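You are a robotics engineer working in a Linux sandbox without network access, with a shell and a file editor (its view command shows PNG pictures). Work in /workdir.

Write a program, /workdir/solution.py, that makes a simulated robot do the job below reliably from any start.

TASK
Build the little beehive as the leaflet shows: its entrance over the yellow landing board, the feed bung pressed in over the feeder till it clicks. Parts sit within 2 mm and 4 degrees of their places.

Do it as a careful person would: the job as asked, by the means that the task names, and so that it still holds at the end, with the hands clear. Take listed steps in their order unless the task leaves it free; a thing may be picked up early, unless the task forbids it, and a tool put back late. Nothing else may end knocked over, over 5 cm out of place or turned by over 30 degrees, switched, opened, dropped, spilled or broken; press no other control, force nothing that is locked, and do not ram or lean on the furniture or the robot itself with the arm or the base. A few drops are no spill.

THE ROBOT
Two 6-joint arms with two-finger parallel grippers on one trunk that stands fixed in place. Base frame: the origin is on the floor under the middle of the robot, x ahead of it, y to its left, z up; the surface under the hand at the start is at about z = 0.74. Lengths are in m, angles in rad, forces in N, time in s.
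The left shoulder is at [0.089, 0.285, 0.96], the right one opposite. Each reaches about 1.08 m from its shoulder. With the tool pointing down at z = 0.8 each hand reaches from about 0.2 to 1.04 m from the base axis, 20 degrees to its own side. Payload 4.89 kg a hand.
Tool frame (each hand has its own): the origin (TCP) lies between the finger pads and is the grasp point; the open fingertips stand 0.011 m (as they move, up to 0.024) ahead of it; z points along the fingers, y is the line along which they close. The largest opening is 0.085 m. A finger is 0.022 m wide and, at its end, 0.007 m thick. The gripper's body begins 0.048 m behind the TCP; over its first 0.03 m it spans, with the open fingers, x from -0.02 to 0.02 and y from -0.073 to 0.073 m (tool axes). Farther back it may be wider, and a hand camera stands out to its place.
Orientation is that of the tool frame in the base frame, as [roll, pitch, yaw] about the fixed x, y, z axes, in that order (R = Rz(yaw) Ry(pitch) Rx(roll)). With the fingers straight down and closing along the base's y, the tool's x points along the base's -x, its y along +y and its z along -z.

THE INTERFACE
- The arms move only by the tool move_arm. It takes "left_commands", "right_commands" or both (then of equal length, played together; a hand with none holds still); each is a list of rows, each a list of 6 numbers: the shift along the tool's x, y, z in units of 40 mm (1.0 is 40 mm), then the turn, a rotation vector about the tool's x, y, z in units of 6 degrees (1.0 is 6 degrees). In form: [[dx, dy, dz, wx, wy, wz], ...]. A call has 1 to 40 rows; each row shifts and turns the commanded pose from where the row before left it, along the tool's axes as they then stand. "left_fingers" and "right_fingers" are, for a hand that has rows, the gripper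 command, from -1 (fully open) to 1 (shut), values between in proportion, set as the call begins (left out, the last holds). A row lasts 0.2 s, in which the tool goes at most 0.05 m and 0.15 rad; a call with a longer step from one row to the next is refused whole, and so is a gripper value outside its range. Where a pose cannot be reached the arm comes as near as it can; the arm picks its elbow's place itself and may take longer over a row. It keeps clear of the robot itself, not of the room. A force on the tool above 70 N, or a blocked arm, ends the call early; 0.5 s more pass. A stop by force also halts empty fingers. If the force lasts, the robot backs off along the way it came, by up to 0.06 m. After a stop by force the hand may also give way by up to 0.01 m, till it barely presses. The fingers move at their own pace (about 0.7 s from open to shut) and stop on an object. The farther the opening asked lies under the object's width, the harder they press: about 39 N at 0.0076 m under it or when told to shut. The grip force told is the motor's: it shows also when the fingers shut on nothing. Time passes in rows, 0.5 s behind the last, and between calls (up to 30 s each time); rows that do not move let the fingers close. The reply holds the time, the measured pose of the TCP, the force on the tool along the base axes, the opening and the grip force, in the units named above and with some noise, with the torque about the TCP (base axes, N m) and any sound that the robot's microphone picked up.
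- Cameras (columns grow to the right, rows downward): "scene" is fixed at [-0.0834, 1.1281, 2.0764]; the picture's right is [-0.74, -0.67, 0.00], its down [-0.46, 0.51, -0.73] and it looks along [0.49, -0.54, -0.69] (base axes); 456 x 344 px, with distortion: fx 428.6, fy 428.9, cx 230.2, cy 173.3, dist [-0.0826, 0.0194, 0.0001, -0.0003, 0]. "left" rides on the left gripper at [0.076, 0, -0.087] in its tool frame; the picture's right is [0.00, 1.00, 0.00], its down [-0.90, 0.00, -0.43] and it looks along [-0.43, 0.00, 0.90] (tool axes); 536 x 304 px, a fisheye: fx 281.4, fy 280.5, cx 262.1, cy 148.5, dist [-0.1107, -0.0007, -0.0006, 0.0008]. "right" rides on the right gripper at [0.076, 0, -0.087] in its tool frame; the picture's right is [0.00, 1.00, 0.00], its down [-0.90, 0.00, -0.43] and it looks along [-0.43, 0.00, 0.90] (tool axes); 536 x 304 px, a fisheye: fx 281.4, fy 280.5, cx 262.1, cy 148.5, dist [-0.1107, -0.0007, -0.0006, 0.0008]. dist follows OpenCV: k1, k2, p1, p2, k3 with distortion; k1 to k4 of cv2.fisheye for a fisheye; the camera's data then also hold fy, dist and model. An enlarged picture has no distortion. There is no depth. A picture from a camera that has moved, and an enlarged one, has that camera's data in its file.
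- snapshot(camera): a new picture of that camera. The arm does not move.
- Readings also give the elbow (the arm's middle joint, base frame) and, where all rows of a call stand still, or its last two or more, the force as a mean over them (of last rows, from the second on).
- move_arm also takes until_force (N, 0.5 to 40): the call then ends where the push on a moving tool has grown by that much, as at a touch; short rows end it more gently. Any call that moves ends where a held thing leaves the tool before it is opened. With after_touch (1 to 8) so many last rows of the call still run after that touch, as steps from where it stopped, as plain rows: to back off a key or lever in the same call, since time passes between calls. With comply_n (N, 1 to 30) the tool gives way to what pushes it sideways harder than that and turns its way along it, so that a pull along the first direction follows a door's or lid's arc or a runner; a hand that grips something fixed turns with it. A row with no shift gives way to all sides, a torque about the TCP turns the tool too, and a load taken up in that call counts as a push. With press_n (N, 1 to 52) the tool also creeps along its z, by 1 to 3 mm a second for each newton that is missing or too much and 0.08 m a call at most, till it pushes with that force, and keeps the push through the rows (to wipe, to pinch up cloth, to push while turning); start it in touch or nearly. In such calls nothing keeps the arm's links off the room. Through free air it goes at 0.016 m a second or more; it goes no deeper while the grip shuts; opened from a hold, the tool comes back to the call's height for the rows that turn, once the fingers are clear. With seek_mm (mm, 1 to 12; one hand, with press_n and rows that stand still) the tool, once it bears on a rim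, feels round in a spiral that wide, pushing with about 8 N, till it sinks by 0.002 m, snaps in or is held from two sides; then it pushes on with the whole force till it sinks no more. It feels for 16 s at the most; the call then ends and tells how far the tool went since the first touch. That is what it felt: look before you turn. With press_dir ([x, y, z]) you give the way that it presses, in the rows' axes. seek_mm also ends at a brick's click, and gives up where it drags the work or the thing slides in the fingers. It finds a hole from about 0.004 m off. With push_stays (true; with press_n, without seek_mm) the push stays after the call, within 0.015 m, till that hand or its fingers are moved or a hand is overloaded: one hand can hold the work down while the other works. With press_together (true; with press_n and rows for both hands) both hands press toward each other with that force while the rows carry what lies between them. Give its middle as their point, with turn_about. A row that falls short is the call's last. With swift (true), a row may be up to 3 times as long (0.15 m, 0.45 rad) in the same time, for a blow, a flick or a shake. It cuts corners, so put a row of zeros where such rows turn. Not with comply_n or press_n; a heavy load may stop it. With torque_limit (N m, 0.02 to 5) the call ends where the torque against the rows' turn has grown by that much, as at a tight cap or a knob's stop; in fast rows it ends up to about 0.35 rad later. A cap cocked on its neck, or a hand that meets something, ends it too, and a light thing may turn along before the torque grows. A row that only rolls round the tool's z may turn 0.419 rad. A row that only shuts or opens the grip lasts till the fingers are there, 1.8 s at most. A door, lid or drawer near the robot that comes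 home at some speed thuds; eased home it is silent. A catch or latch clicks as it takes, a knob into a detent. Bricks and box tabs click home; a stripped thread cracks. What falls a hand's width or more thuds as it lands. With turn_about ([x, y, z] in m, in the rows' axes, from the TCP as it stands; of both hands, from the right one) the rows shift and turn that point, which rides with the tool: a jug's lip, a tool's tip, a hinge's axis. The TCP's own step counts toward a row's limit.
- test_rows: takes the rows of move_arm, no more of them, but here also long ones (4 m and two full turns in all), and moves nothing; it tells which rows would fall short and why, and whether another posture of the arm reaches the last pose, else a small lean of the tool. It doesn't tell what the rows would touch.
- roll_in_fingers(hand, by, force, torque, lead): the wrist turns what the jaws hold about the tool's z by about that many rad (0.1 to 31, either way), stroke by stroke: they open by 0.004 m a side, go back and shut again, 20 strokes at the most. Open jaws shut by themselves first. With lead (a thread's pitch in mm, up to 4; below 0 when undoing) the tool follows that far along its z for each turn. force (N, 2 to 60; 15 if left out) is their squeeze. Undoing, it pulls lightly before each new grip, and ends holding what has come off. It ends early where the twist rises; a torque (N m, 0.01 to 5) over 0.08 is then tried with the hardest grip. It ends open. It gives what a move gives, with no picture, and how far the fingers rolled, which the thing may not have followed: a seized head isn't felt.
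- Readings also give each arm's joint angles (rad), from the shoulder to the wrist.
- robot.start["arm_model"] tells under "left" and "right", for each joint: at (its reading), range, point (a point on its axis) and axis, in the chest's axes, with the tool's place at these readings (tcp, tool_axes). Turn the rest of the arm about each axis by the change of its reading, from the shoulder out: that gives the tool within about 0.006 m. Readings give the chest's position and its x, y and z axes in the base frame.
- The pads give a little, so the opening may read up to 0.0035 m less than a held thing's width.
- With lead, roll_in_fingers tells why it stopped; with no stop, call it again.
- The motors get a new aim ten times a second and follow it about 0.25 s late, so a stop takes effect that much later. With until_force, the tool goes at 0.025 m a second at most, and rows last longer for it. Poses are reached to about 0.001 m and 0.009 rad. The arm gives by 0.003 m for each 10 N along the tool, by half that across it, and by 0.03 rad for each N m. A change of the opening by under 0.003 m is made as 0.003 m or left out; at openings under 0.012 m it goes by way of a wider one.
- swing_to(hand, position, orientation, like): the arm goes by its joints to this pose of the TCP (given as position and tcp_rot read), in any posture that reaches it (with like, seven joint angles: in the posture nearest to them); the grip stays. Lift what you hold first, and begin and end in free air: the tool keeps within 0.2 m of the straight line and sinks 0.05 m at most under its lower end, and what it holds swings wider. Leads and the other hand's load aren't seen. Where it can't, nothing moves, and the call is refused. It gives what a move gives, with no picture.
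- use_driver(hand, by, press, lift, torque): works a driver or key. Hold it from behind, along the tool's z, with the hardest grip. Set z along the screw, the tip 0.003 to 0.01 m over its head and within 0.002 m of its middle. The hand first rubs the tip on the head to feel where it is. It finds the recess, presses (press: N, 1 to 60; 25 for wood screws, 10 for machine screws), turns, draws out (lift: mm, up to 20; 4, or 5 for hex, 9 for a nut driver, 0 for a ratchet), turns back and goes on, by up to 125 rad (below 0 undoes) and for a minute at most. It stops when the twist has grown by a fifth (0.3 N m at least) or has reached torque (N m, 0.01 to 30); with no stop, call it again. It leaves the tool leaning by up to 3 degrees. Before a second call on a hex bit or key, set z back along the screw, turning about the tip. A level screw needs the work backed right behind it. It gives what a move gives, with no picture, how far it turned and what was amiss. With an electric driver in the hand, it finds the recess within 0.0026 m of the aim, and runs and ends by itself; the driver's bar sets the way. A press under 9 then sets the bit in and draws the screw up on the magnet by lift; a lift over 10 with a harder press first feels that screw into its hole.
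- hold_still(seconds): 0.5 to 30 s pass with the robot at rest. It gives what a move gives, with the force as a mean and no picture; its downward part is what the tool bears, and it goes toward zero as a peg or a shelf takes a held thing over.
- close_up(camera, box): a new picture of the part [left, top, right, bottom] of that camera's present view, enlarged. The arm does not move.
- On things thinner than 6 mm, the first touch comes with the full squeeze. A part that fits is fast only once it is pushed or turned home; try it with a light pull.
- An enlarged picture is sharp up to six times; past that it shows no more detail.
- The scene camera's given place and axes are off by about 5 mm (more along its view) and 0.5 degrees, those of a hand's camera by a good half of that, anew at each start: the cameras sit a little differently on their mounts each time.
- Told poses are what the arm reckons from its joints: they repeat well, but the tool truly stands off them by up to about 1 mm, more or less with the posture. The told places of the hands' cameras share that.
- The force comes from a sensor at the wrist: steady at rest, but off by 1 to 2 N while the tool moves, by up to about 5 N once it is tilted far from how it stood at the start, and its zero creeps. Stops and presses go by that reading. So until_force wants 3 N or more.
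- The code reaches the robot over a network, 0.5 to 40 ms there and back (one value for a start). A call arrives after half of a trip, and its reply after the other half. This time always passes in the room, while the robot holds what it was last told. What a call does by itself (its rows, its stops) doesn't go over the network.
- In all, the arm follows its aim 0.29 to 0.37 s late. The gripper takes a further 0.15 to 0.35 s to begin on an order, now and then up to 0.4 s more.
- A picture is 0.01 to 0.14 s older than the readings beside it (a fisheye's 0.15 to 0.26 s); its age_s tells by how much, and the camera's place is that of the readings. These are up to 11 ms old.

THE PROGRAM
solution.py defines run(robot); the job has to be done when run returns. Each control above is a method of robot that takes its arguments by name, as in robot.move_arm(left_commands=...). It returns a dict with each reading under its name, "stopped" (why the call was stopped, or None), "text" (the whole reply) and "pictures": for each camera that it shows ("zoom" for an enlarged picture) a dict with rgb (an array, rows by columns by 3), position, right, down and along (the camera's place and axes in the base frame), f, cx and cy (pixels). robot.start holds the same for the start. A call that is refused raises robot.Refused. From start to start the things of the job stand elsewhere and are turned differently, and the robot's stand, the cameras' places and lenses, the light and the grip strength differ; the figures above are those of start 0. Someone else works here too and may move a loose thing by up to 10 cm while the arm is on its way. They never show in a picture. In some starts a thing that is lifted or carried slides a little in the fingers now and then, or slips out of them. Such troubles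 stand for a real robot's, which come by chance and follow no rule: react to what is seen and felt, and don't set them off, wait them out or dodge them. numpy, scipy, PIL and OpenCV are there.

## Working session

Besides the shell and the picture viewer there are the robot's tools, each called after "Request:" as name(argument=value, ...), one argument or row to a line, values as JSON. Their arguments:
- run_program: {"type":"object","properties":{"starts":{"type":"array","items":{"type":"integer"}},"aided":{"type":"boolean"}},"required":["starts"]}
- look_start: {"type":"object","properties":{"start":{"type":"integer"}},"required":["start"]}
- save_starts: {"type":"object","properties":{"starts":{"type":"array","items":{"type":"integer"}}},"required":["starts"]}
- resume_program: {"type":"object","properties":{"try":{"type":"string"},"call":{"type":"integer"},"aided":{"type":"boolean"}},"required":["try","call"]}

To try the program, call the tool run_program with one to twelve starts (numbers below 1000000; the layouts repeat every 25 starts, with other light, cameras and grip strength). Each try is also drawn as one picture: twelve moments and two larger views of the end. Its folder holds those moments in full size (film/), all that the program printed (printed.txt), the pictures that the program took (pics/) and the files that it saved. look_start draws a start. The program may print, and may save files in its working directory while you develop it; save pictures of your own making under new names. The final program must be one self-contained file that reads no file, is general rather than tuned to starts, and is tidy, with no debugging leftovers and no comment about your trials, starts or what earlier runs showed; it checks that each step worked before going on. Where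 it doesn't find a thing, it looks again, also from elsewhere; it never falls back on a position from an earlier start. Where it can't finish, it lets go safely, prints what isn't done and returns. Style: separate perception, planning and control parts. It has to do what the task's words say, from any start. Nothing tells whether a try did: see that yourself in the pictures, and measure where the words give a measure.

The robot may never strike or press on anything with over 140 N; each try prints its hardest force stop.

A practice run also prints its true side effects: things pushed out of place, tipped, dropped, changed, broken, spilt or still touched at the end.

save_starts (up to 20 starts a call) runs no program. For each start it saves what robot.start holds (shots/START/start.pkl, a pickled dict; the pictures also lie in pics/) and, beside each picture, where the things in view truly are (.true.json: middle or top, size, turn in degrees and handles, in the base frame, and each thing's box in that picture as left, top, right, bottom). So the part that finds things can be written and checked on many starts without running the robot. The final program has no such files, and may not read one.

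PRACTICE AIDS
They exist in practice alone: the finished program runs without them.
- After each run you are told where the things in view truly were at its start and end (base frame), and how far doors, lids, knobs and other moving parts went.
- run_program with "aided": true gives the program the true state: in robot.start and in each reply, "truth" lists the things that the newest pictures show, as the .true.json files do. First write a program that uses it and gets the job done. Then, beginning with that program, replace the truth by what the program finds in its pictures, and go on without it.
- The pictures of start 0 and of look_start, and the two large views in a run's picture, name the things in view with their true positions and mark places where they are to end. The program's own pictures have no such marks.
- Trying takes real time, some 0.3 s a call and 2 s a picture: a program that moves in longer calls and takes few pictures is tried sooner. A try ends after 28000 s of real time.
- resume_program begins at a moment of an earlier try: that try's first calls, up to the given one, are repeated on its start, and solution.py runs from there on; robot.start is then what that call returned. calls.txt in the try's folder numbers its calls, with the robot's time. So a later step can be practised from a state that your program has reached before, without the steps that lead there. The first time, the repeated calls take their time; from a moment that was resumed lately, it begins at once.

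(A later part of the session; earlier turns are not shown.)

```bash
cd /workdir/runs; awk '$1>=900 && $1<=966' 032_start97/moves.txt | cut -c1-200; echo; awk '$1>=800 && $1<=816' 032_start102/moves.txt | cut -c1-200; cat ../src/41_planner.py ../src/42_router.py
```

```text
902.9 right 35 {'right_fingers': -1.0} [0.6876, -0.3149, 0.8818] F [-0.1, -0.6, 0.0] [0.1, -0.04, 0.0] w 0.085 0.0  
939.7 right 20 {'right_fingers': 0.39764705882352946} [0.732, -0.2437, 0.8639] F [-0.5, -1.3, -0.1] [0.17, -0.08, -0.1] w 0.0256 0.0  
943.0 right 5 {'right_fingers': 0.39764705882352946} [0.7316, -0.3333, 0.8639] F [-0.9, -0.7, -0.6] [0.08, -0.09, -0.02] w 0.0256 0.1  
947.1 right 2 {} [0.7091, -0.3328, 0.8253] F [-0.4, -1.3, 0.1] [0.17, -0.08, -0.07] w 0.0256 0.2  
950.2 right 12 {'until_force': 6} [0.6875, -0.3325, 0.7872] F [-0.2, -1.2, 0.4] [0.16, -0.09, -0.07] w 0.0256 0.1  
951.9 right 2 {'right_fingers': 1.0} [0.6874, -0.3325, 0.7872] F [-0.5, -1.0, 0.2] [0.12, -0.1, -0.05] w 0.014 37.9  
955.9 right 7 {'until_force': 15} [0.6867, -0.3325, 0.8122] F [-0.5, -1.3, -0.6] [0.15, -0.05, -0.09] w 0.014 37.8  
961.1 right 25 {} [0.6549, -0.0612, 0.9723] F [-1.3, 1.8, 0.5] [-0.18, -0.09, -0.23] w 0.0 30.5 stopped in row 20 (right hand): the held thing left the tool; the commanded pose is now the measured one
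962.9 right 1 {'right_fingers': 0.39764705882352946} [0.6551, -0.061, 1.002] F [-1.5, 2.0, 0.8] [-0.25, -0.07, -0.28] w 0.0259 0.0  

800.2 right 2 {} [0.8819, -0.4303, 0.8314] F [-1.1, -0.7, 0.0] [0.1, -0.18, 0.03] w 0.034 0.1  
803.2 right 12 {'until_force': 6} [0.882, -0.4303, 0.7863] F [-0.5, -0.1, 0.5] [0.02, -0.09, 0.03] w 0.034 0.1  
804.7 right 2 {'right_fingers': 1.0} [0.8821, -0.4303, 0.7863] F [-0.4, 0.1, 0.1] [-0.02, -0.08, 0.03] w 0.0217 33.6  
808.0 right 7 {'until_force': 15} [0.8819, -0.4306, 0.8115] F [-0.4, -0.2, -0.4] [0.03, -0.07, 0.02] w 0.0217 33.9  
813.0 right 27 {} [0.7486, -0.0853, 0.9717] F [-1.0, -0.4, -0.4] [0.06, -0.17, 0.01] w 0.0 27.5 stopped in row 19 (right hand): the held thing left the tool; the commanded pose is now the measured one
814.6 right 1 {'right_fingers': 0.2094117647058823} [0.7483, -0.0849, 1.0018] F [-0.7, 0.0, -0.6] [-0.01, -0.11, 0.01] w 0.034 0.1  
WRIST_HOUSING = Shape([(-55, 55, -55, 55, -55, 55, "hand")])
HIVE_SPACE = Shape([(-97, 97, -67, 67, 0, 160, "wood"), (-91.5, -7.5, -105, -67, 0, 100, "wood")])
# Where the hands work on the hive. The first point is the entrance slide's, which is held upright and high.
WORK_POINTS = np.array([(-49.5, -90, 0), (-62, 0, 0), (65, 0, 0), (0, 61, 0), (0, -61, 0)]) * MM
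PARKED = {hand: pose([0.48, SIDE[hand] * 0.36, 1.08], TOOL_DOWN) for hand in HANDS}
LET_GO = 4 * MM
LIFT_OFF = 25 * MM


@dataclasses.dataclass
class Move:
    """Taking a thing with a hand and a grip, and letting go of it `drop` above the goal."""
    hand: str
    grip: Grip
    goal: np.ndarray
    cost: float = 0.0
    drop: float = 0.0


def hands_apart(a, b):
    """How far two hands with these grips on one thing stay apart, be their fingers open or shut."""
    return min(gap(hand_shape(width_a), a.tool, hand_shape(width_b), b.tool)
               for width_a in (a.width, a.opening) for width_b in (b.width, b.opening))


class Planner:
    """Chooses grips and places that the arms reach and at which they touch nothing else in the scene."""

    def __init__(self, scene):
        self.scene = scene
        self.site = None
        self.immovable = []
        self.failures = collections.Counter()

    def clearance(self, shape, place, without=None, enough=0.05):
        """How far the shape is from all things but one. Below 0 also where it comes near the wall."""
        from_wall = apply(place, shape.corners)[:, 1].min() - self.scene.wall_y
        if from_wall < 0:
            return from_wall
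        return min(gap(other.shape, other.pose, shape, place, enough)
                   for other in self.scene.known if other is not without)

    def hand_clearance(self, hand, tool, opening, without=None):
        """How far the hand and its wrist are from everything. Below 0 also near the other hand's parking place."""
        shape = hand_shape(opening)
        from_hand = gap(hand_shape(WIDEST), PARKED[other_hand(hand)], shape, tool) - 0.035
        if from_hand < 0:
            return from_hand
        housings = [self.clearance(WRIST_HOUSING, pose(point)) for point in arm_posture(hand, tool)[3]]
        return min(self.clearance(shape, tool, without), *housings)

    def access(self, hand, thing, place, grip, opening, rise=LIFT_OFF):
        """The cost of holding the thing at the place: of reaching it, and of moving straight up from there."""
        tool = place @ grip.tool
        cost = max(strain(hand, tool), strain(hand, shifted(tool, rise * UP)), strain(hand, backed(tool, 0.08)))
        shut, opened = hand_shape(grip.width), hand_shape(opening)
        if (cost == np.inf or min(height_over_table(shape, tool) for shape in (shut, opened)) < 1.5 * MM
                or gap(thing.shape, place, opened, tool) < 0 or gap(thing.shape, place, shut, tool) < -MM):
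            return np.inf
        least = np.inf
        checks = [(backed(tool, d), opening) for d in (0, 0.015, 0.035, 0.08)]
        for check, width in checks + [(tool, grip.width), (shifted(tool, rise * UP), grip.width)]:
            least = min(least, self.hand_clearance(hand, check, width, thing))
            if least < 0.8 * MM:
                return np.inf
        return cost + 2 * max(0, 1 - least / (8 * MM))

    def price(self, thing, hand, grip):
        """The cost of the grip itself, which rises once it has failed more than once."""
        return grip.cost + 1.5 * max(0, self.failures[thing, hand, grip] - 1)

    def pickups(self, thing, balanced=True):
        """The hands and grips that can take the thing where it is, with their costs."""
        rise = LIFT_OFF if balanced else 0
        options = []
        for hand, grip in itertools.product(HANDS, thing.kind.grips):
            if grip.balanced or not balanced:
                cost = self.price(thing, hand, grip) + self.access(hand, thing, thing.pose, grip, grip.opening, rise)
                options.append((cost, hand, grip))
        return sorted((option for option in options if option[0] < np.inf), key=first)

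    def put_down(self, hand, thing, grip, goals, step=None):
        """The best way to put the thing, held in the grip, at one of the goals; None if there is none."""
        depth, most = (step.depth * MM + 0.01, step.drop * MM) if step else (LIFT_OFF, 0)
        for drop in np.arange(0, most + 1e-6, MM):
            costs = [self.access(hand, thing, shifted(goal, drop * UP), grip, grip.width + LET_GO, depth - drop)
                     + 0.2 * turn_between(thing.pose, goal) for goal in goals]
            if min(costs) < np.inf:
                return Move(hand, grip, goals[int(np.argmin(costs))], min(costs) + 100 * drop, drop)
        return None

    def transfer(self, thing, goals, step=None, pickups=None):
        """The best way for one hand to bring the thing to one of the goals; None if there is none."""
        best = None
        for cost, hand, grip in self.pickups(thing) if pickups is None else pickups:
            if best and cost >= best.cost:
                break
            move = self.put_down(hand, thing, grip, goals, step)
            if move and (not best or cost + move.cost < best.cost):
                best = dataclasses.replace(move, cost=cost + move.cost)
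        return best

    def viewpoint(self, hand, thing, tool, opening):
        """A pose behind the tool pose from which the hand's camera has the thing in view."""
        far = backed(tool, 0.08 + 0.4 * thing.shape.radius)
        fine = strain(hand, far) < np.inf and self.hand_clearance(hand, far, opening) > 10 * MM
        return far if fine else backed(tool, 0.08)

    def hidden_share(self, thing, place, tool):
        """How much of the thing at the place the other things hide from the hand's camera."""
        points, eye = apply(place, thing.shape.edges[0][::5]), (tool @ CAMERA_IN_TOOL)[:3, 3]
        return np.any([other.shape.hides(*(apply(inverse(other.pose), p) for p in (points, eye)))
                       for other in self.scene.known if other is not thing], axis=0).mean()

    def side_view(self, hand, thing, viewpoint, opening):
        """A pose beside the viewpoint from which little of the thing is hidden; None if there is none."""
        options = []
        for aside, back in itertools.product((0.09, -0.09), (0.0, 0.04)):
            tool = viewpoint @ pose([0, aside, -back])
            if strain(hand, tool) < np.inf and self.hand_clearance(hand, tool, opening) > 20 * MM:
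                options.append((self.hidden_share(thing, thing.pose, tool) + back + 0.05 * strain(hand, tool), tool))
        return min(options, key=first)[1] if options else None

    def lookouts(self, thing, place):
        """A hand, and three poses from which it looks from different sides at where the thing is thought to be."""
        target, options = apply(place, thing.shape.centre), [(np.inf, None, [])]
        length = 0.19 + thing.shape.radius + 0.02 * (thing.misses % 3)
        for hand in HANDS:
            tools = [looking_at(target, length, (heading + 15 * thing.misses) * DEG, tilt * DEG)
                     for heading in range(0, 360, 45) for tilt in (12, 24, 36)]
            stations = [(strain(hand, tool) + 5 * self.hidden_share(thing, place, tool),
                         (tool @ CAMERA_IN_TOOL)[:3, 3], tool) for tool in tools
                        if strain(hand, tool) < np.inf and self.hand_clearance(hand, tool, WIDEST) > 0.03]
            for three in itertools.combinations(stations, 3):
                spread = min(np.linalg.norm(a[1] - b[1]) for a, b in itertools.combinations(three, 2))
                total = sum(cost - 25 * eye[2] for cost, eye, _ in three) - 30 * spread
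                options.append((total, hand, [tool for _, _, tool in three]))
        return min(options, key=first)[1:]

    def press_pose(self, hand, thing, way=(0, 0, 0)):
        """The easiest pose in which shut fingers touch the middle of the thing from above and can go that way
        with it; None if there is none."""
        corners, options = apply(thing.pose, thing.shape.corners), []
        point = np.r_[corners.mean(0)[:2], corners[:, 2].max()]
        for tilt, yaw in itertools.product((0, 15 * DEG), np.arange(0, 360, 30) * DEG):
            tool = pose(point, rot(tilt * np.cross(inward(hand, point), -UP)) @ rot_z(yaw) @ TOOL_DOWN)
            tool = backed(tool, fingertip_ahead(0))
            tool[2, 3] += point[2] - TABLE_Z - height_over_table(hand_shape(0), tool)
            poses = [shifted(tool, shift) for shift in (0.04 * UP, *np.linspace((0, 0, 0), way, 4))]
            if all(self.hand_clearance(hand, p, 0, thing) > 3 * MM for p in poses):
                options.append((max(strain(hand, p) for p in poses) + 10 * tilt + 0.1 * abs(wrap(yaw)), tool))
        cost, tool = min(options, key=first, default=(np.inf, None))
        return tool if cost < np.inf else None

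    def choose_site(self):
        """Where to build: a place that both arms reach easily and from which little has to be cleared."""
        floor = self.scene.of(HIVE_FLOOR)[0]
        places = [flat_pose(x, y, yaw * DEG) for x in np.arange(0.68, 0.87, 0.02)
                  for y in np.arange(-0.14, 0.17, 0.02) for yaw in range(0, 360, 15)]
        options = []
        for place in [floor.pose] + places:
            reach = np.max([reach_to(hand, apply(place, WORK_POINTS)) for hand in HANDS], axis=0)
            if reach.max() < 0.9 and (place is floor.pose or self.scene.on_table(FLOOR, place, 5 * MM)):
                cost = (max(0, reach.max() - 0.83) / 0.05) ** 2 + (max(0, reach[0] - 0.85) / 0.025) ** 2
                cost += -2 if place is floor.pose else 0.3 * turn_between(place, floor.pose)
                options.append((cost + self._crowding(place, floor), place))
        pickups, best = self.pickups(floor), (np.inf, None)
        for cost, place in sorted(options, key=first)[:60]:
            if cost < best[0] and place is not floor.pose:
                cost += min([c + strain(hand, place @ grip.tool) for c, hand, grip in pickups], default=np.inf) / 2
            best = min(best, (cost, place), key=first)
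        return best[1]

    def _crowding(self, site, floor):
        cost = 0.0
        for other in self.scene.known:
            apart = gap(other.shape, other.pose, HIVE_SPACE, site) if other is not floor else 1.0
            if apart >= self.room_needed(other):
                cost += 0.7 * max(0, 1 - apart / 0.05)
            elif not other.loose or other.kind in (WAX_FRAME, DIVISION_BOARD) or other in self.immovable:
                return np.inf
            else:
                cost += 3 if other.kind in (MESH_SCREEN, FONDANT_FEEDER) else 6
        return cost

    @staticmethod
    def room_needed(thing):
        """How far the thing has to be from the hive, for the hive to be built and the thing to be taken."""
        return 35 * MM if thing.shape.radius < 0.05 else 14 * MM

    def in_the_way(self):
        return [thing for thing in self.scene.known if thing.loose and thing.kind is not HIVE_FLOOR
                and gap(thing.shape, thing.pose, HIVE_SPACE, self.site) < self.room_needed(thing) - 3 * MM]

    def hurdle(self, thing, point):
        """The height of the highest thing that stands on the straight way from the thing to the point."""
        way, highest = np.linspace(thing.pose[:2, 3], point, 12)[2:], 0.0
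        for other in self.scene.known:
            middle = apply(other.pose, other.shape.centre)
            if other is not thing and np.linalg.norm(way - middle[:2], axis=1).min() < other.shape.radius:
                highest = max(highest, 2 * (middle[2] - TABLE_Z))
        return highest

    def spots(self, thing, rotation):
        """Free places on the table for the thing, lying turned like this, the handiest and safest first."""
        options, level = [], lying(thing.shape, rotation)
        for point in itertools.product(np.arange(0.62, 0.96, 0.025), np.arange(-0.6, 0.61, 0.025)):
            risk = 6 * self.hurdle(thing, point) + self.scene.exposure(point)
            for yaw in np.arange(0, 2 * np.pi / (1 if leans(level) else thing.kind.turns) - 1e-6, np.pi / 4):
                place = flat_pose(*point, yaw) @ level
                stretch = max(0, min(reach_to(hand, place[:3, 3]) for hand in HANDS) - 0.8) / 0.05
                options.append((risk + 2 * distance(place, thing.pose) + stretch ** 2 + 0.1 * abs(wrap(yaw)), place))
        for room in (40 * MM, 20 * MM):
            for _, place in sorted(options, key=first):
                if (self.scene.on_table(thing.shape, place, 10 * MM)
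                        and self.clearance(thing.shape, place, thing, room) > room
                        and (self.site is None or gap(thing.shape, place, HIVE_SPACE, self.site) > room + 15 * MM)):
                    yield place

    def set_aside(self, thing, then=None):
        """A move that puts the thing on a free spot at which `then` holds; None if there is none."""
        pickups = self.pickups(thing)
        rests = sorted(thing.kind.rests + thing.kind.tumbles[-1:], key=lambda rest: -rest[2, :3] @ thing.pose[2, :3])
        for rest in rests[:2] if pickups else []:
            spots = itertools.islice(self.spots(thing, rest[:3, :3]), 200)
            moves = filter(None, (self.transfer(thing, [spot], pickups=pickups) for spot in spots))
            useful = (move for move in moves if self._holds_at(thing, move.goal, then or (lambda: self.pickups(thing))))
            best = min(itertools.islice(useful, 10), key=lambda move: round(move.cost), default=None)
            if best:
                return best
        return None

    def way_down(self, hand, thing, grip, origin):
        """A move that puts a held thing back where it came from, or else on a free spot; None if there is none."""
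        is_free = height_over_table(thing.shape, origin) < 2 * MM < self.clearance(thing.shape, origin, thing)
        spots = [itertools.islice(self.spots(thing, rest[:3, :3]), 60)
                 for rest in thing.kind.rests + thing.kind.tumbles[::-1]]
        moves = (self.put_down(hand, thing, grip, [spot]) for spot in itertools.chain([origin] * int(is_free), *spots))
        return next(filter(None, moves), None)

    @staticmethod
    def _holds_at(thing, place, condition):
        origin, thing.pose = thing.pose, place
        try:
            return bool(condition())
        finally:
            thing.pose = origin

    def drag(self, thing):
        """A straight pull over the table that brings a far thing to where it can be lifted; None if there is none."""
        best = None
        pickups = self.pickups(thing, balanced=False)
        for side, heading in itertools.product(HANDS, np.arange(-60, 61, 15) * DEG):
            way = rot_z(heading) @ inward(side, thing.pose[:3, 3])
            least = min(8 * MM, self.clearance(thing.shape, thing.pose, thing) - MM)
            for length in np.arange(0.02, 0.21, 0.02):
                goal = shifted(thing.pose, length * way)
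                if self.clearance(thing.shape, goal, thing) < least:
                    break
                lifting = self._lifting_cost(thing, goal) + 8 * length
                for cost, hand, grip in pickups[:4]:
                    if cost / 2 + lifting < (best.cost if best else np.inf):
                        if self.access(hand, thing, goal, grip, grip.opening, 0) < np.inf:
                            best = Move(hand, grip, goal, cost / 2 + lifting)
        return best

    def _lifting_cost(self, thing, place):
        return min(grip.cost + strain(hand, shifted(place @ grip.tool, 0.05 * UP))
                   for hand in HANDS for grip in thing.kind.grips if grip.balanced)

    def slide(self, thing):
        """For a thing that lies flat where no grip takes it: a hand, its pose with the fingertips on the thing,
        and a shift over the table to where a grip does. None if there is none."""
        shape, start = thing.shape, thing.pose
        if not leans(start) or height_over_table(shape, start) > 3 * MM:
            return None
        least = min(8 * MM, self.clearance(shape, start, thing) - MM)
        for length, heading in itertools.product(np.arange(0.04, 0.17, 0.03), np.arange(0, 360, 30) * DEG):
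            way = rot_z(heading)[:, 0] * length
            places = [shifted(start, share * way) for share in np.linspace(0.2, 1, 9)]
            if (self.scene.on_table(shape, places[-1], -TABLE_RIM / 2)
                    and all(self.clearance(shape, place, thing) >= least for place in places)
                    and all(self._holds_at(thing, place, lambda: self.pickups(thing)) for place in places[5::3])):
                for hand in HANDS:
                    tool = self.press_pose(hand, thing, way)
                    if tool is not None:
                        return hand, tool, way
        return None

    def hand_over(self, thing, goals, step):
        """Two moves that meet in the air: one hand takes the thing, the other takes it over and puts it
        at a goal. None if there are none."""
        takings = self.pickups(thing)
        placings = [self.put_down(hand, thing, grip, goals, step)
                    for hand in HANDS for grip in thing.kind.grips if grip.balanced]
        pairs = [(cost + second.cost + self.price(thing, second.hand, second.grip), hand, grip, second)
                 for cost, hand, grip in takings for second in placings if second and second.hand != hand]
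        best = (np.inf, None)
        for cost, hand, grip, second in sorted(pairs, key=first):
            if cost >= best[0]:
                break
            if hands_apart(grip, second.grip) > 4 * MM:
                effort, place = self.meeting_place(hand, grip, second.grip, thing)
                if cost + effort < best[0]:
                    best = (cost + effort, (Move(hand, grip, place, cost + effort), second))
        return best[1]

    def meeting_place(self, giver, given, taken, thing):
        """The easiest pose of the thing at which both hands hold it, and its cost."""
        a, b = given.tool[:3, 2], taken.tool[:3, 2]
        if abs(a @ b) > 0.8:
            return np.inf, None
        down, across = unit(a + b), unit(a - b)
        own = np.c_[np.cross(across, down), across, down]
        toward = np.array([0, -SIDE[giver], 0])
        facing = np.c_[np.cross(toward, -UP), toward, -UP] @ own.T
        options = []
        for height, yaw, pitch in itertools.product((0.2, 0.28), (0, -20, 20), (0, -20)):
            rotation = rot_z(yaw * DEG) @ rot_y(pitch * DEG) @ facing
            place = pose(np.array([0.66, 0, TABLE_Z + height]) - rotation @ thing.shape.centre, rotation)
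            cost = height + 0.005 * (abs(yaw) + abs(pitch))
            for hand, grip in ((giver, given), (other_hand(giver), taken)):
                for tool in (place @ grip.tool, backed(place @ grip.tool, 0.08)):
                    is_clear = self.hand_clearance(hand, tool, grip.opening, thing) > 0.02
                    cost += strain(hand, tool) / 4 if is_clear else np.inf
            options.append((cost, place))
        return min(options, key=first)


class Router:
    """Finds clear paths for a hand with this opening. `load` is the thing it holds, at the pose `in_hand`."""

    def __init__(self, planner, hand, opening, load=None, in_hand=None):
        self.planner, self.hand, self.opening, self.load, self.in_hand = planner, hand, opening, load, in_hand

    def route(self, start, end):
        """Waypoints of a low, clear path from start to end; None if there is none."""
        over_start, over_end = list(self._above(start)), list(self._above(end))
        for margin in (15 * MM, 6 * MM) if self.load else (40 * MM, 15 * MM, 6 * MM):
            way = self._join(over_start, over_end, margin)
            if way:
                return way + [end]
        way = self._join(over_start, self._beside(end), 6 * MM) or self._join(self._beside(start), over_end, 6 * MM)
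        return way and way + [end]

    def way_out(self, tool):
        """The small move that gains most room, from a pose from which there is no clear path."""
        rise, upright = UP * (tool[2, 3] < PARKED[self.hand][2, 3]), np.cross(tool[:3, 2], -UP)
        options = []
        for way, turn in itertools.product(((0, 0, 0), inward(self.hand, tool[:3, 3]), Y, (0, -1, 0)), (0, 0.25)):
            out = nudged(tool, np.r_[0.03 * (rise + way), turn * upright])
            room = min(self._room(out), 0.03) + min(self._room(blend(tool, out, 0.5)), 0)
            options.append((min(strain(self.hand, out), 10) / 200 - room - turn / 100, out))
        return min(options, key=first)[1]

    def _room(self, tool):
        least = self.planner.hand_clearance(self.hand, tool, self.opening, self.load)
        if self.load:
            shape, place = self.load.shape, tool @ self.in_hand
            least = min(least, self.planner.clearance(shape, place, self.load), height_over_table(shape, place))
        return least

    def _is_clear(self, start, end, margin):
        return all(strain(self.hand, tool) < np.inf and self._room(tool) >= margin
                   for tool in [start] + glide(self.hand, start, end, 0.02, 0.1))

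    def _above(self, tool):
        """Heights and poses over the tool pose, drawn in towards the shoulder where the reach needs it."""
        least = min(2 * MM, self._room(tool))
        for rise in (0, 0.02, 0.045, 0.075, 0.11, 0.15, 0.2):
            for pull in (0, 0.02, 0.04, 0.07, 0.1):
                top = shifted(tool, rise * UP + pull * inward(self.hand, tool[:3, 3]))
                rooms = map(self._room, glide(self.hand, tool, top, 0.015))
                if strain(self.hand, top) < np.inf and (pull == 0 or min(rooms) >= least):
                    yield rise, top
                    break

    def _beside(self, tool):
        """Distances and poses level with the tool pose, with a clear way to it."""
        for heading, length in itertools.product(np.arange(-105, 106, 15) * DEG, (0.08, 0.16)):
            aside = shifted(tool, length * rot_z(heading) @ inward(self.hand, tool[:3, 3]))
            if self._is_clear(tool, aside, 4 * MM):
                yield length, aside

    def _join(self, starts, ends, margin):
        """The cheapest clear way from one of the starts to one of the ends: straight, bent towards the arm
        or arched. A load is kept away from the table's edge."""
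        starts, ends = ([(cost, tool) for cost, tool in choices if self._is_clear(tool, tool, margin)]
                        for choices in (starts, ends))
        ways = []
        for (cost_a, a), (cost_b, b) in itertools.product(starts, ends):
            middle = blend(a, b, 0.5)
            bends = 0.08 * inward(self.hand, middle[:3, 3]), abs(b - middle)[2, 3] * UP
            for way in [[a, b]] + [[a, shifted(middle, bend), b] for bend in bends]:
                risk = sum(0.1 + 0.5 * self.planner.scene.exposure(tool[:3, 3]) for tool in way) if self.load else 0
                ways.append((cost_a + cost_b + risk, way))
        return next((way for _, way in sorted(ways, key=first)[:150]
                     if all(self._is_clear(p, q, margin) for p, q in zip(way, way[1:]))), None)
```

```bash
cd /workdir; ls shots | head -40 | tr '\n' ' '; echo; python3 - <<'E'
import json,glob,pickle,numpy as np
for s in (2,27,52,77):
    for f in glob.glob(f'shots/{s}/**/*.true.json',recursive=True):
        d=json.load(open(f)); d=d['things'] if isinstance(d,dict) and 'things' in d else d
        for t in d:
            if 'block' in t['name']: print(s,f,{k:v for k,v in t.items() if k!='box'})
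for f in sorted(glob.glob('runs/032_start102/survey*.pkl')):
    d=pickle.load(open(f,'rb')); print(f,[(n,p[:2,3].round(3)) for n,p,b,l in d['things'] if 'block' in n])
E
grep -n "block\|MISHAP\|STEP\|shift" runs/032_start102/log.txt | cut -c1-160; grep -l "" runs/*start{2,27,52,77}/printed.txt 2>/dev/null
```

```text
0 1 10 11 12 13 14 15 16 17 18 19 2 20 21 22 23 24 3 4 5 6 7 8 9 
2 shots/2/pics/000_scene.true.json {'name': 'bung block', 'centre': [0.75, -0.462, 0.752], 'size': [0.048, 0.1, 0.024], 'yaw': -55.0, 'tilt': 0, 'foot_top_z': [0.74, 0.764]}
2 shots/2/pics/000_right.true.json {'name': 'bung block', 'centre': [0.75, -0.462, 0.752], 'size': [0.048, 0.1, 0.024], 'yaw': -55.0, 'tilt': 0, 'foot_top_z': [0.74, 0.764]}
2 shots/2/pics/000_left.true.json {'name': 'bung block', 'centre': [0.75, -0.462, 0.752], 'size': [0.048, 0.1, 0.024], 'yaw': -55.0, 'tilt': 0, 'foot_top_z': [0.74, 0.764]}
runs/032_start102/survey1.pkl []
10:  locate bung block q0.45 (needs 0.14) [ 0.75  -0.463  0.74 ]
13:shift feeder right to [ 0.845 -0.55 ] tilt 0 cost 0.0
18:shift mesh screen left to [0.87  0.525] tilt 0 cost 0.3
23:shift floor left to [0.76 0.  ] tilt 0 cost 1.0
27:MISHAP the floor slipped out of the fingers 160.1
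30:shift floor left to [0.76 0.  ] tilt 0 cost 1.0
35:STEP mesh screen left tilt 0 cost 0.5 t=214.6
43:STEP body left tilt 0 cost 0.3 t=255.0
51:STEP entrance slide right tilt 10 cost 0.7 t=302.6
63:STEP division board left tilt 0 cost 0.6 t=392.6
71:STEP feeder right tilt 10 cost 0.3 t=443.4
79:STEP wax frame left tilt 0 cost 2.8 t=491.6
87:STEP wax frame left tilt 0 cost 1.7 t=541.6
95:STEP wax frame left tilt 0 cost 3.7 t=585.0
103:STEP crown board right tilt 0 cost 0.3 t=628.5
111:STEP feed bung right tilt 15 cost 1.8 t=678.5
142:STEP cell plug right tilt 0 cost 1.2 t=784.8
147:MISHAP the cell plug slipped out of the fingers 814.6
150:STEP cell plug right tilt 45 cost 7.7 t=836.9
153:MISHAP the cell plug has moved 855.6
154:STEP cell plug left tilt 30 cost 1.9 t=855.6
170:STEP roof right tilt 0 cost 0.8 t=997.5
runs/016_start27/printed.txt
runs/024_start52/printed.txt
runs/027_start77/printed.txt
```

View /workdir/runs/032_start102/film.png

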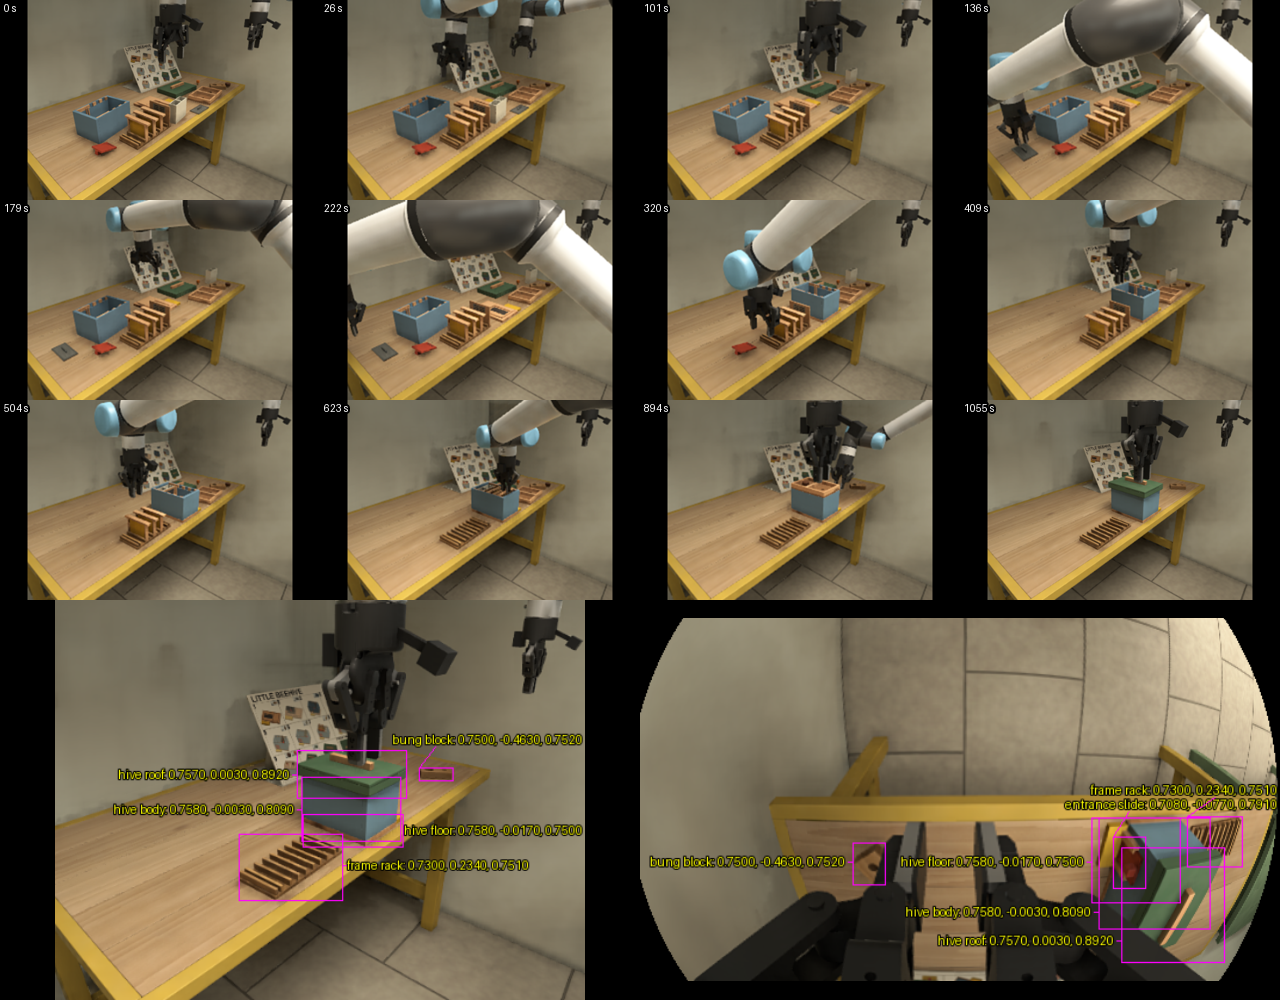

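```bash
cd /workdir/runs; sed -n '/STEP entrance slide/,/STEP division/p' 032_start98/log.txt | cut -c1-170; echo -----; sed -n '/STEP entrance slide/,/STEP division/p' 032_start103/log.txt | cut -c1-170; grep -n "stopped" 032_start103/moves.txt | cut -c1-220 | head -12
```

```text
STEP entrance slide right tilt 0 cost 3.2 t=263.3
  #20 update entrance slide q0.59 d[ 1.8  0.4 -2.4] r[ 1.3 -3.3 -0.1] | err[ 0.6 -0.1 -1.3] yaw 0.4 tilt 73
MISHAP the entrance slide needs another grip 281.1
STEP entrance slide right tilt 0 cost 3.2 t=281.1
  #21 update entrance slide q0.53 d[-0.  0.  0.] r[-0.6  0.5 -0.2] | err[ 0.6 -0.  -1.3] yaw 0.2 tilt 73
  #22 held 0.48 0.61+ 0.62 entrance slide q0.61 d[ 0.5 -0.1 -1.9] r[ 0.5  1.6 -0. ] | err[0.2 0.1 0.4] yaw 0.4 tilt 73
  #23 held 0.63+ 0.64 0.64 entrance slide q0.63 d[-0.3  0.   0.1] r[ 0.3 -0.   0. ] | err[-0.4  0.8  0.6] yaw -0.0 tilt 46
  #24 taker entrance slide q0.61 d[ 1.4 -0.2 -0.3] r[ 0.6 -0.5  0.9] | err[ 0.6 -0.6  0. ] yaw 0.8 tilt 46
  #25 held 0.59 0.67+ 0.67 entrance slide q0.67 d[1.4 0.3 0.6] r[-0.3  2.5  0. ] | err[0.9 0.5 0.3] yaw -0.0 tilt 1
  #26 update body q0.44 d[-0.1  0.3  0.1] r[-0.  -0.   0.4] | err[ 0.1 -0.2 -0. ] yaw 0.5 tilt 0
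  lowered: over 52.0 of 51, off [-0.1 -0.8] F [-0.7 -0.2  0.5]
  #27 held 0.63+ 0.63 0.62 entrance slide q0.63 d[0.1 0.  0.3] r[-0.1  0.1  0. ] | err[0.8 0.2 0.8] yaw -0.4 tilt 2
  #28 update body q0.45 d[-0.2  0.2  0.1] r[ 0.  -0.  -0.1] | err[-0.1  0.   0. ] yaw 0.5 tilt 0
  lowered: over 50.0 of 51, off [-0.4  0.3] F [ 0.4 -0.5  0.4]
  #29 held 0.63+ 0.63 0.62 entrance slide q0.63 d[ 0.1  0.1 -0.2] r[-0.  0.  0.] | err[0.9 0.7 0.1] yaw -0.6 tilt 2
  #30 update body q0.45 d[0.2 0.1 0. ] r[ 0. -0. -0.] | err[0.1 0.1 0.1] yaw 0.4 tilt 0
  lowered: over 52.0 of 51, off [1.5 0.6] F [-0.4 -1.   1.1]
  #31 held 0.64+ 0.63 0.63 entrance slide q0.64 d[ 0.1  0.  -0.1] r[-0. -0.  0.] | err[0.8 0.3 0.6] yaw -0.6 tilt 2
  #32 update body q0.46 d[ 0.1 -0.2  0. ] r[ 0. -0. -0.] | err[ 0.2 -0.1  0.1] yaw 0.4 tilt 0
  lowered: over 49.4 of 51, off [-0.9  1.1] F [-1.6 -0.2  0.8]
  #33 held 0.62+ 0.61 0.62 entrance slide q0.62 d[ 0.2 -0.   0.1] r[ 0. -0. -0.] | err[1.1 0.5 0.1] yaw -0.5 tilt 2
  #34 update body q0.46 d[-0.  0.  0.] r[ 0. -0.  0.] | err[ 0.1 -0.   0.1] yaw 0.4 tilt 0
  lowered: over 48.7 of 51, off [-0.2  1.2] F [ 0.7 -0.4  0.7]
  #35 held 0.66+ 0.65 0.64 entrance slide q0.66 d[ 0.  -0.  -0.1] r[ 0.  0. -0.] | err[1.1 0.  0.5] yaw 0.5 tilt 2
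  #36 update body q0.47 d[-0.3  0.   0.1] r[ 0.  -0.  -0.1] | err[-0.2  0.   0.2] yaw 0.4 tilt 0
  lowered: over 51.8 of 51, off [ 0.7 -1.8] F [-0.4 -0.7  0.5]
  #37 held 0.65+ 0.66 0.65 entrance slide q0.65 d[ 0.   0.  -0.1] r[ 0.  0. -0.] | err[0.8 0.7 0.6] yaw 0.4 tilt 2
  #38 update body q0.46 d[-0.1 -0.3  0. ] r[-0. -0. -0.] | err[-0.4 -0.2  0.2] yaw 0.4 tilt 0
  lowered: over 51.6 of 51, off [2.1 2.2] F [ 0.6 -0.8  0.4]
  #39 held 0.68+ 0.68 0.68 entrance slide q0.68 d[-0.  -0.  -0.1] r[ 0.  0. -0.] | err[0.3 0.9 0.4] yaw 0.5 tilt 2
  #40 update body q0.46 d[-1.4  0.3  0. ] r[ 0.   0.  -0.3] | err[0.3 0.  0.2] yaw 0.1 tilt 0
  lowered: over 51.7 of 51, off [-2.1 -1.8] F [-0.1 -0.7  0.2]
  #41 held 0.68+ 0.66 0.66 entrance slide q0.68 d[-0.1 -0.1  0.1] r[ 0.  0. -0.] | err[ 0.6 -0.2 -0.1] yaw -0.0 tilt 2
  #42 update body q0.48 d[-0.1 -0.4  0. ] r[ 0.  -0.   0.1] | err[ 0.2 -0.4  0.2] yaw 0.1 tilt 0
  lowered: over 51.7 of 51, off [ 2.4 -2.1] F [-0.5 -0.7  0.7]
  #43 held 0.69+ 0.69 0.69 entrance slide q0.69 d[ 0.  -0.1  0. ] r[-0.  0.  0.] | err[0.6 0.7 0.9] yaw 0.0 tilt 2
  #44 update body q0.47 d[-0.1  0.3  0. ] r[ 0.  0. -0.] | err[ 0.1 -0.2  0.3] yaw 0.1 tilt 0
  lowered: over 49.2 of 51, off [-1.9  2.4] F [ 0.5 -0.5 -0.7]
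MISHAP the entrance slide doesn't go in 426.9
  #45 held 0.42 0.63+ 0.63 entrance slide q0.63 d[-1.2 -0.4 -0.9] r[ 0.1 -2.5  0.1] | err[-0.6 -0.1 -0.3] yaw 0.2 tilt 48
  group floor q0.33 moved [-0.9 -0.5 -0.1]
  group rack q0.29 moved [0.  0.4 0.1]
  locate entrance slide q0.29 (needs 0.31) [ 0.777 -0.457  0.74 ]
STEP entrance slide right tilt 0 cost 3.4 t=479.7
  #46 update entrance slide q0.43 d[  3.1  -3.7 -13.1] r[-14.9 -14.9   0.8] | err[-1.9  1.3  1.4] yaw 0.8 tilt 73
MISHAP the entrance slide has moved 511.2
STEP entrance slide left tilt 0 cost 2.1 t=511.2
  #47 update entrance slide q0.69 d[ 1.7 -1.3 -1. ] r[-1.6 -2.3 -0.2] | err[-0.2 -0.   0.4] yaw 0.6 tilt 73
  #48 held 0.34 0.40+ 0.42 entrance slide q0.40 d[-1.6  1.  -1. ] r[-1.   1.2  0.2] | err[-1.6 -0.3 -0.4] yaw 0.5 tilt 73
  #49 held 0.56+ 0.56 0.56 entrance slide q0.56 d[ 0.1 -0.2  0.4] r[-0.4  0.   0.1] | err[-1.4  0.  -0.5] yaw -0.7 tilt 36
  #50 taker entrance slide q0.50 d[-0.4 -0.5 -1.4] r[ 2.2  1.7 -0.3] | err[-0.4  0.2 -0.2] yaw -0.9 tilt 36
  #51 held 0.62+ 0.65 0.65 entrance slide q0.62 d[-0.3  0.1 -0.1] r[ 0.4  0.1 -0. ] | err[-0.   0.1 -0.3] yaw -0.2 tilt 1
  #52 update body q0.46 d[-0.8 -0.3 -0. ] r[0.  0.  0.2] | err[-0.7  0.1  0.1] yaw -0.1 tilt 0
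  lowered: over -0.1 of 51, off [0.3 0.2] F [-0.3 -0.8  0.2]
  #53 inspect entrance slide q0.48 d[-1.1  1.3 -0. ] r[-0.  -0.  -0.3] | err[-0.7  1.6  0.3] yaw -0.4 tilt 1
STEP division board left tilt 0 cost 0.0 t=585.5
-----
STEP entrance slide right tilt 10 cost 0.7 t=276.7
  #20 update entrance slide q0.48 d[-0.8  0.3  0.3] r[0.3 2.6 0.7] | err[ 0.6 -0.5 -0. ] yaw -0.3 tilt 73
MISHAP the fingers met something on their way to the entrance slide 313.8
STEP entrance slide right tilt 10 cost 0.7 t=313.8
  #21 update entrance slide q0.49 d[-0.6 -0.   1.1] r[1.2 0.5 0.6] | err[ 0.1 -0.5  1.1] yaw 0.3 tilt 73
MISHAP the fingers met something on their way to the entrance slide 340.3
  group floor q0.40 moved [-0.8  0.5  0. ]
  group rack q0.26 moved [-0.   0.2  0.1]
STEP entrance slide right tilt 10 cost 0.7 t=376.4
  #22 update entrance slide q0.44 d[-0.1 -1.1  1.3] r[-1.9  3.7 -0.9] | err[ 0.3 -1.2  0.3] yaw -0.3 tilt 73
  #23 held 0.50 0.61+ 0.61 entrance slide q0.61 d[ 1.3  1.9 -0.6] r[-0.8  2.4 -0.3] | err[0.6 0.4 0.1] yaw -0.1 tilt 73
  #24 held 0.55+ 0.55 0.55 entrance slide q0.55 d[ 0.  -0.1 -0.1] r[-0.3  0.   0.1] | err[-0.1  0.  -0.1] yaw -0.2 tilt 33
  #25 taker entrance slide q0.49 d[-0.3  2.3  0.5] r[ 0.7  0.4 -0. ] | err[-0.3  2.4  0.5] yaw -0.2 tilt 33
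  #26 held 0.58+ 0.61 0.61 entrance slide q0.58 d[-0.1 -0.1 -0.2] r[ 0.   0.1 -0. ] | err[-1.8 -0.1 -0.2] yaw -0.1 tilt 0
  #27 update body q0.48 d[-0.2  0.9  0.1] r[-0.   0.  -0.2] | err[-0.4  1.7 -0. ] yaw -0.3 tilt 0
  lowered: over -0.1 of 51, off [ 0.1 -0.6] F [ 0.3 -0.1 -0.3]
  #28 inspect entrance slide q0.18 d[ 0.7 -1.7  0. ] r[0.  0.  0.1] | err[0.5 0.7 0. ] yaw -0.1 tilt 0
STEP division board left tilt 0 cost 0.3 t=471.6
23:89.7 right 10 {'until_force': 3.0} [0.845, -0.4508, 0.8413] F [-0.4, 0.4, -2.2] [-0.07, -0.05, 0.02] w 0.0061 29.1 stopped in row 9 (right hand): the force on the tool changed by as much as was asked; the commanded po
36:135.5 left 10 {'until_force': 3.0} [0.893, 0.4499, 0.7705] F [-0.4, 0.8, 1.3] [-0.1, 0.01, 0.0] w 0.0047 27.4 stopped in row 9 (left hand): the force on the tool changed by as much as was asked; the commanded pose now
43:154.0 left 13 {'until_force': 4} [0.8189, 0.0223, 0.7766] F [-0.5, 0.1, 1.2] [-0.01, -0.03, -0.03] w 0.0369 0.5 stopped in row 13 (left hand): the force on the tool changed by as much as was asked; the commanded pose 
49:170.1 left 10 {'until_force': 5.300000000000001} [0.7201, 0.0018, 0.7781] F [-0.6, 0.6, -1.7] [0.0, -0.1, -0.01] w 0.0256 30.0 stopped in row 10 (left hand): the force on the tool changed by as much as was asked; the 
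64:208.7 left 6 {'until_force': 5.0} [0.6929, -0.0392, 0.7843] F [-0.1, 0.6, 1.0] [-0.09, -0.07, 0.0] w 0.0047 27.7 stopped in row 6 (left hand): the force on the tool changed by as much as was asked; the commanded pose 
82:272.0 left 6 {'until_force': 9.5} [0.81, -0.036, 0.8602] F [0.2, 1.2, -1.9] [-0.13, -0.26, -0.02] w 0.012 29.9 stopped in row 6 (left hand): the force on the tool changed by as much as was asked; the commanded pose no
90:312.5 left 12 {'until_force': 6} [0.7652, 0.1015, 0.7975] F [-0.7, -0.5, 0.6] [0.06, -0.11, -0.03] w 0.068 0.0 stopped in row 6 (left hand): the force on the tool changed by as much as was asked; the commanded pose no
95:339.2 left 12 {'until_force': 6} [0.765, 0.1007, 0.799] F [-0.9, -0.7, 0.7] [0.1, -0.15, -0.04] w 0.068 0.1 stopped in row 6 (left hand): the force on the tool changed by as much as was asked; the commanded pose now l
134:466.8 right 20 {'until_force': 5.0} [0.6681, -0.1291, 0.8368] F [0.3, -0.1, -0.3] [0.04, -0.02, 0.04] w 0.016 29.8 stopped in row 19 (right hand): the force on the tool changed by as much as was asked; the commanded 
151:514.9 left 37 {'until_force': 5.0} [0.7557, -0.0415, 0.8651] F [-0.1, 0.4, 0.9] [-0.04, -0.06, -0.01] w 0.0061 28.6 stopped in row 36 (left hand): the force on the tool changed by as much as was asked; the commanded 
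168:561.2 right 37 {'until_force': 5.0} [0.7829, -0.0384, 0.8626] F [0.5, 0.0, -1.1] [-0.05, 0.09, 0.01] w 0.0061 29.5 stopped in row 37 (right hand): the force on the tool changed by as much as was asked; the commanded 
201:652.9 left 32 {'until_force': 5.0} [0.693, -0.04, 0.8686] F [-0.3, 0.5, 0.7] [-0.02, -0.05, 0.01] w 0.0181 29.4 stopped in row 32 (left hand): the force on the tool changed by as much as was asked; the commanded pose
```

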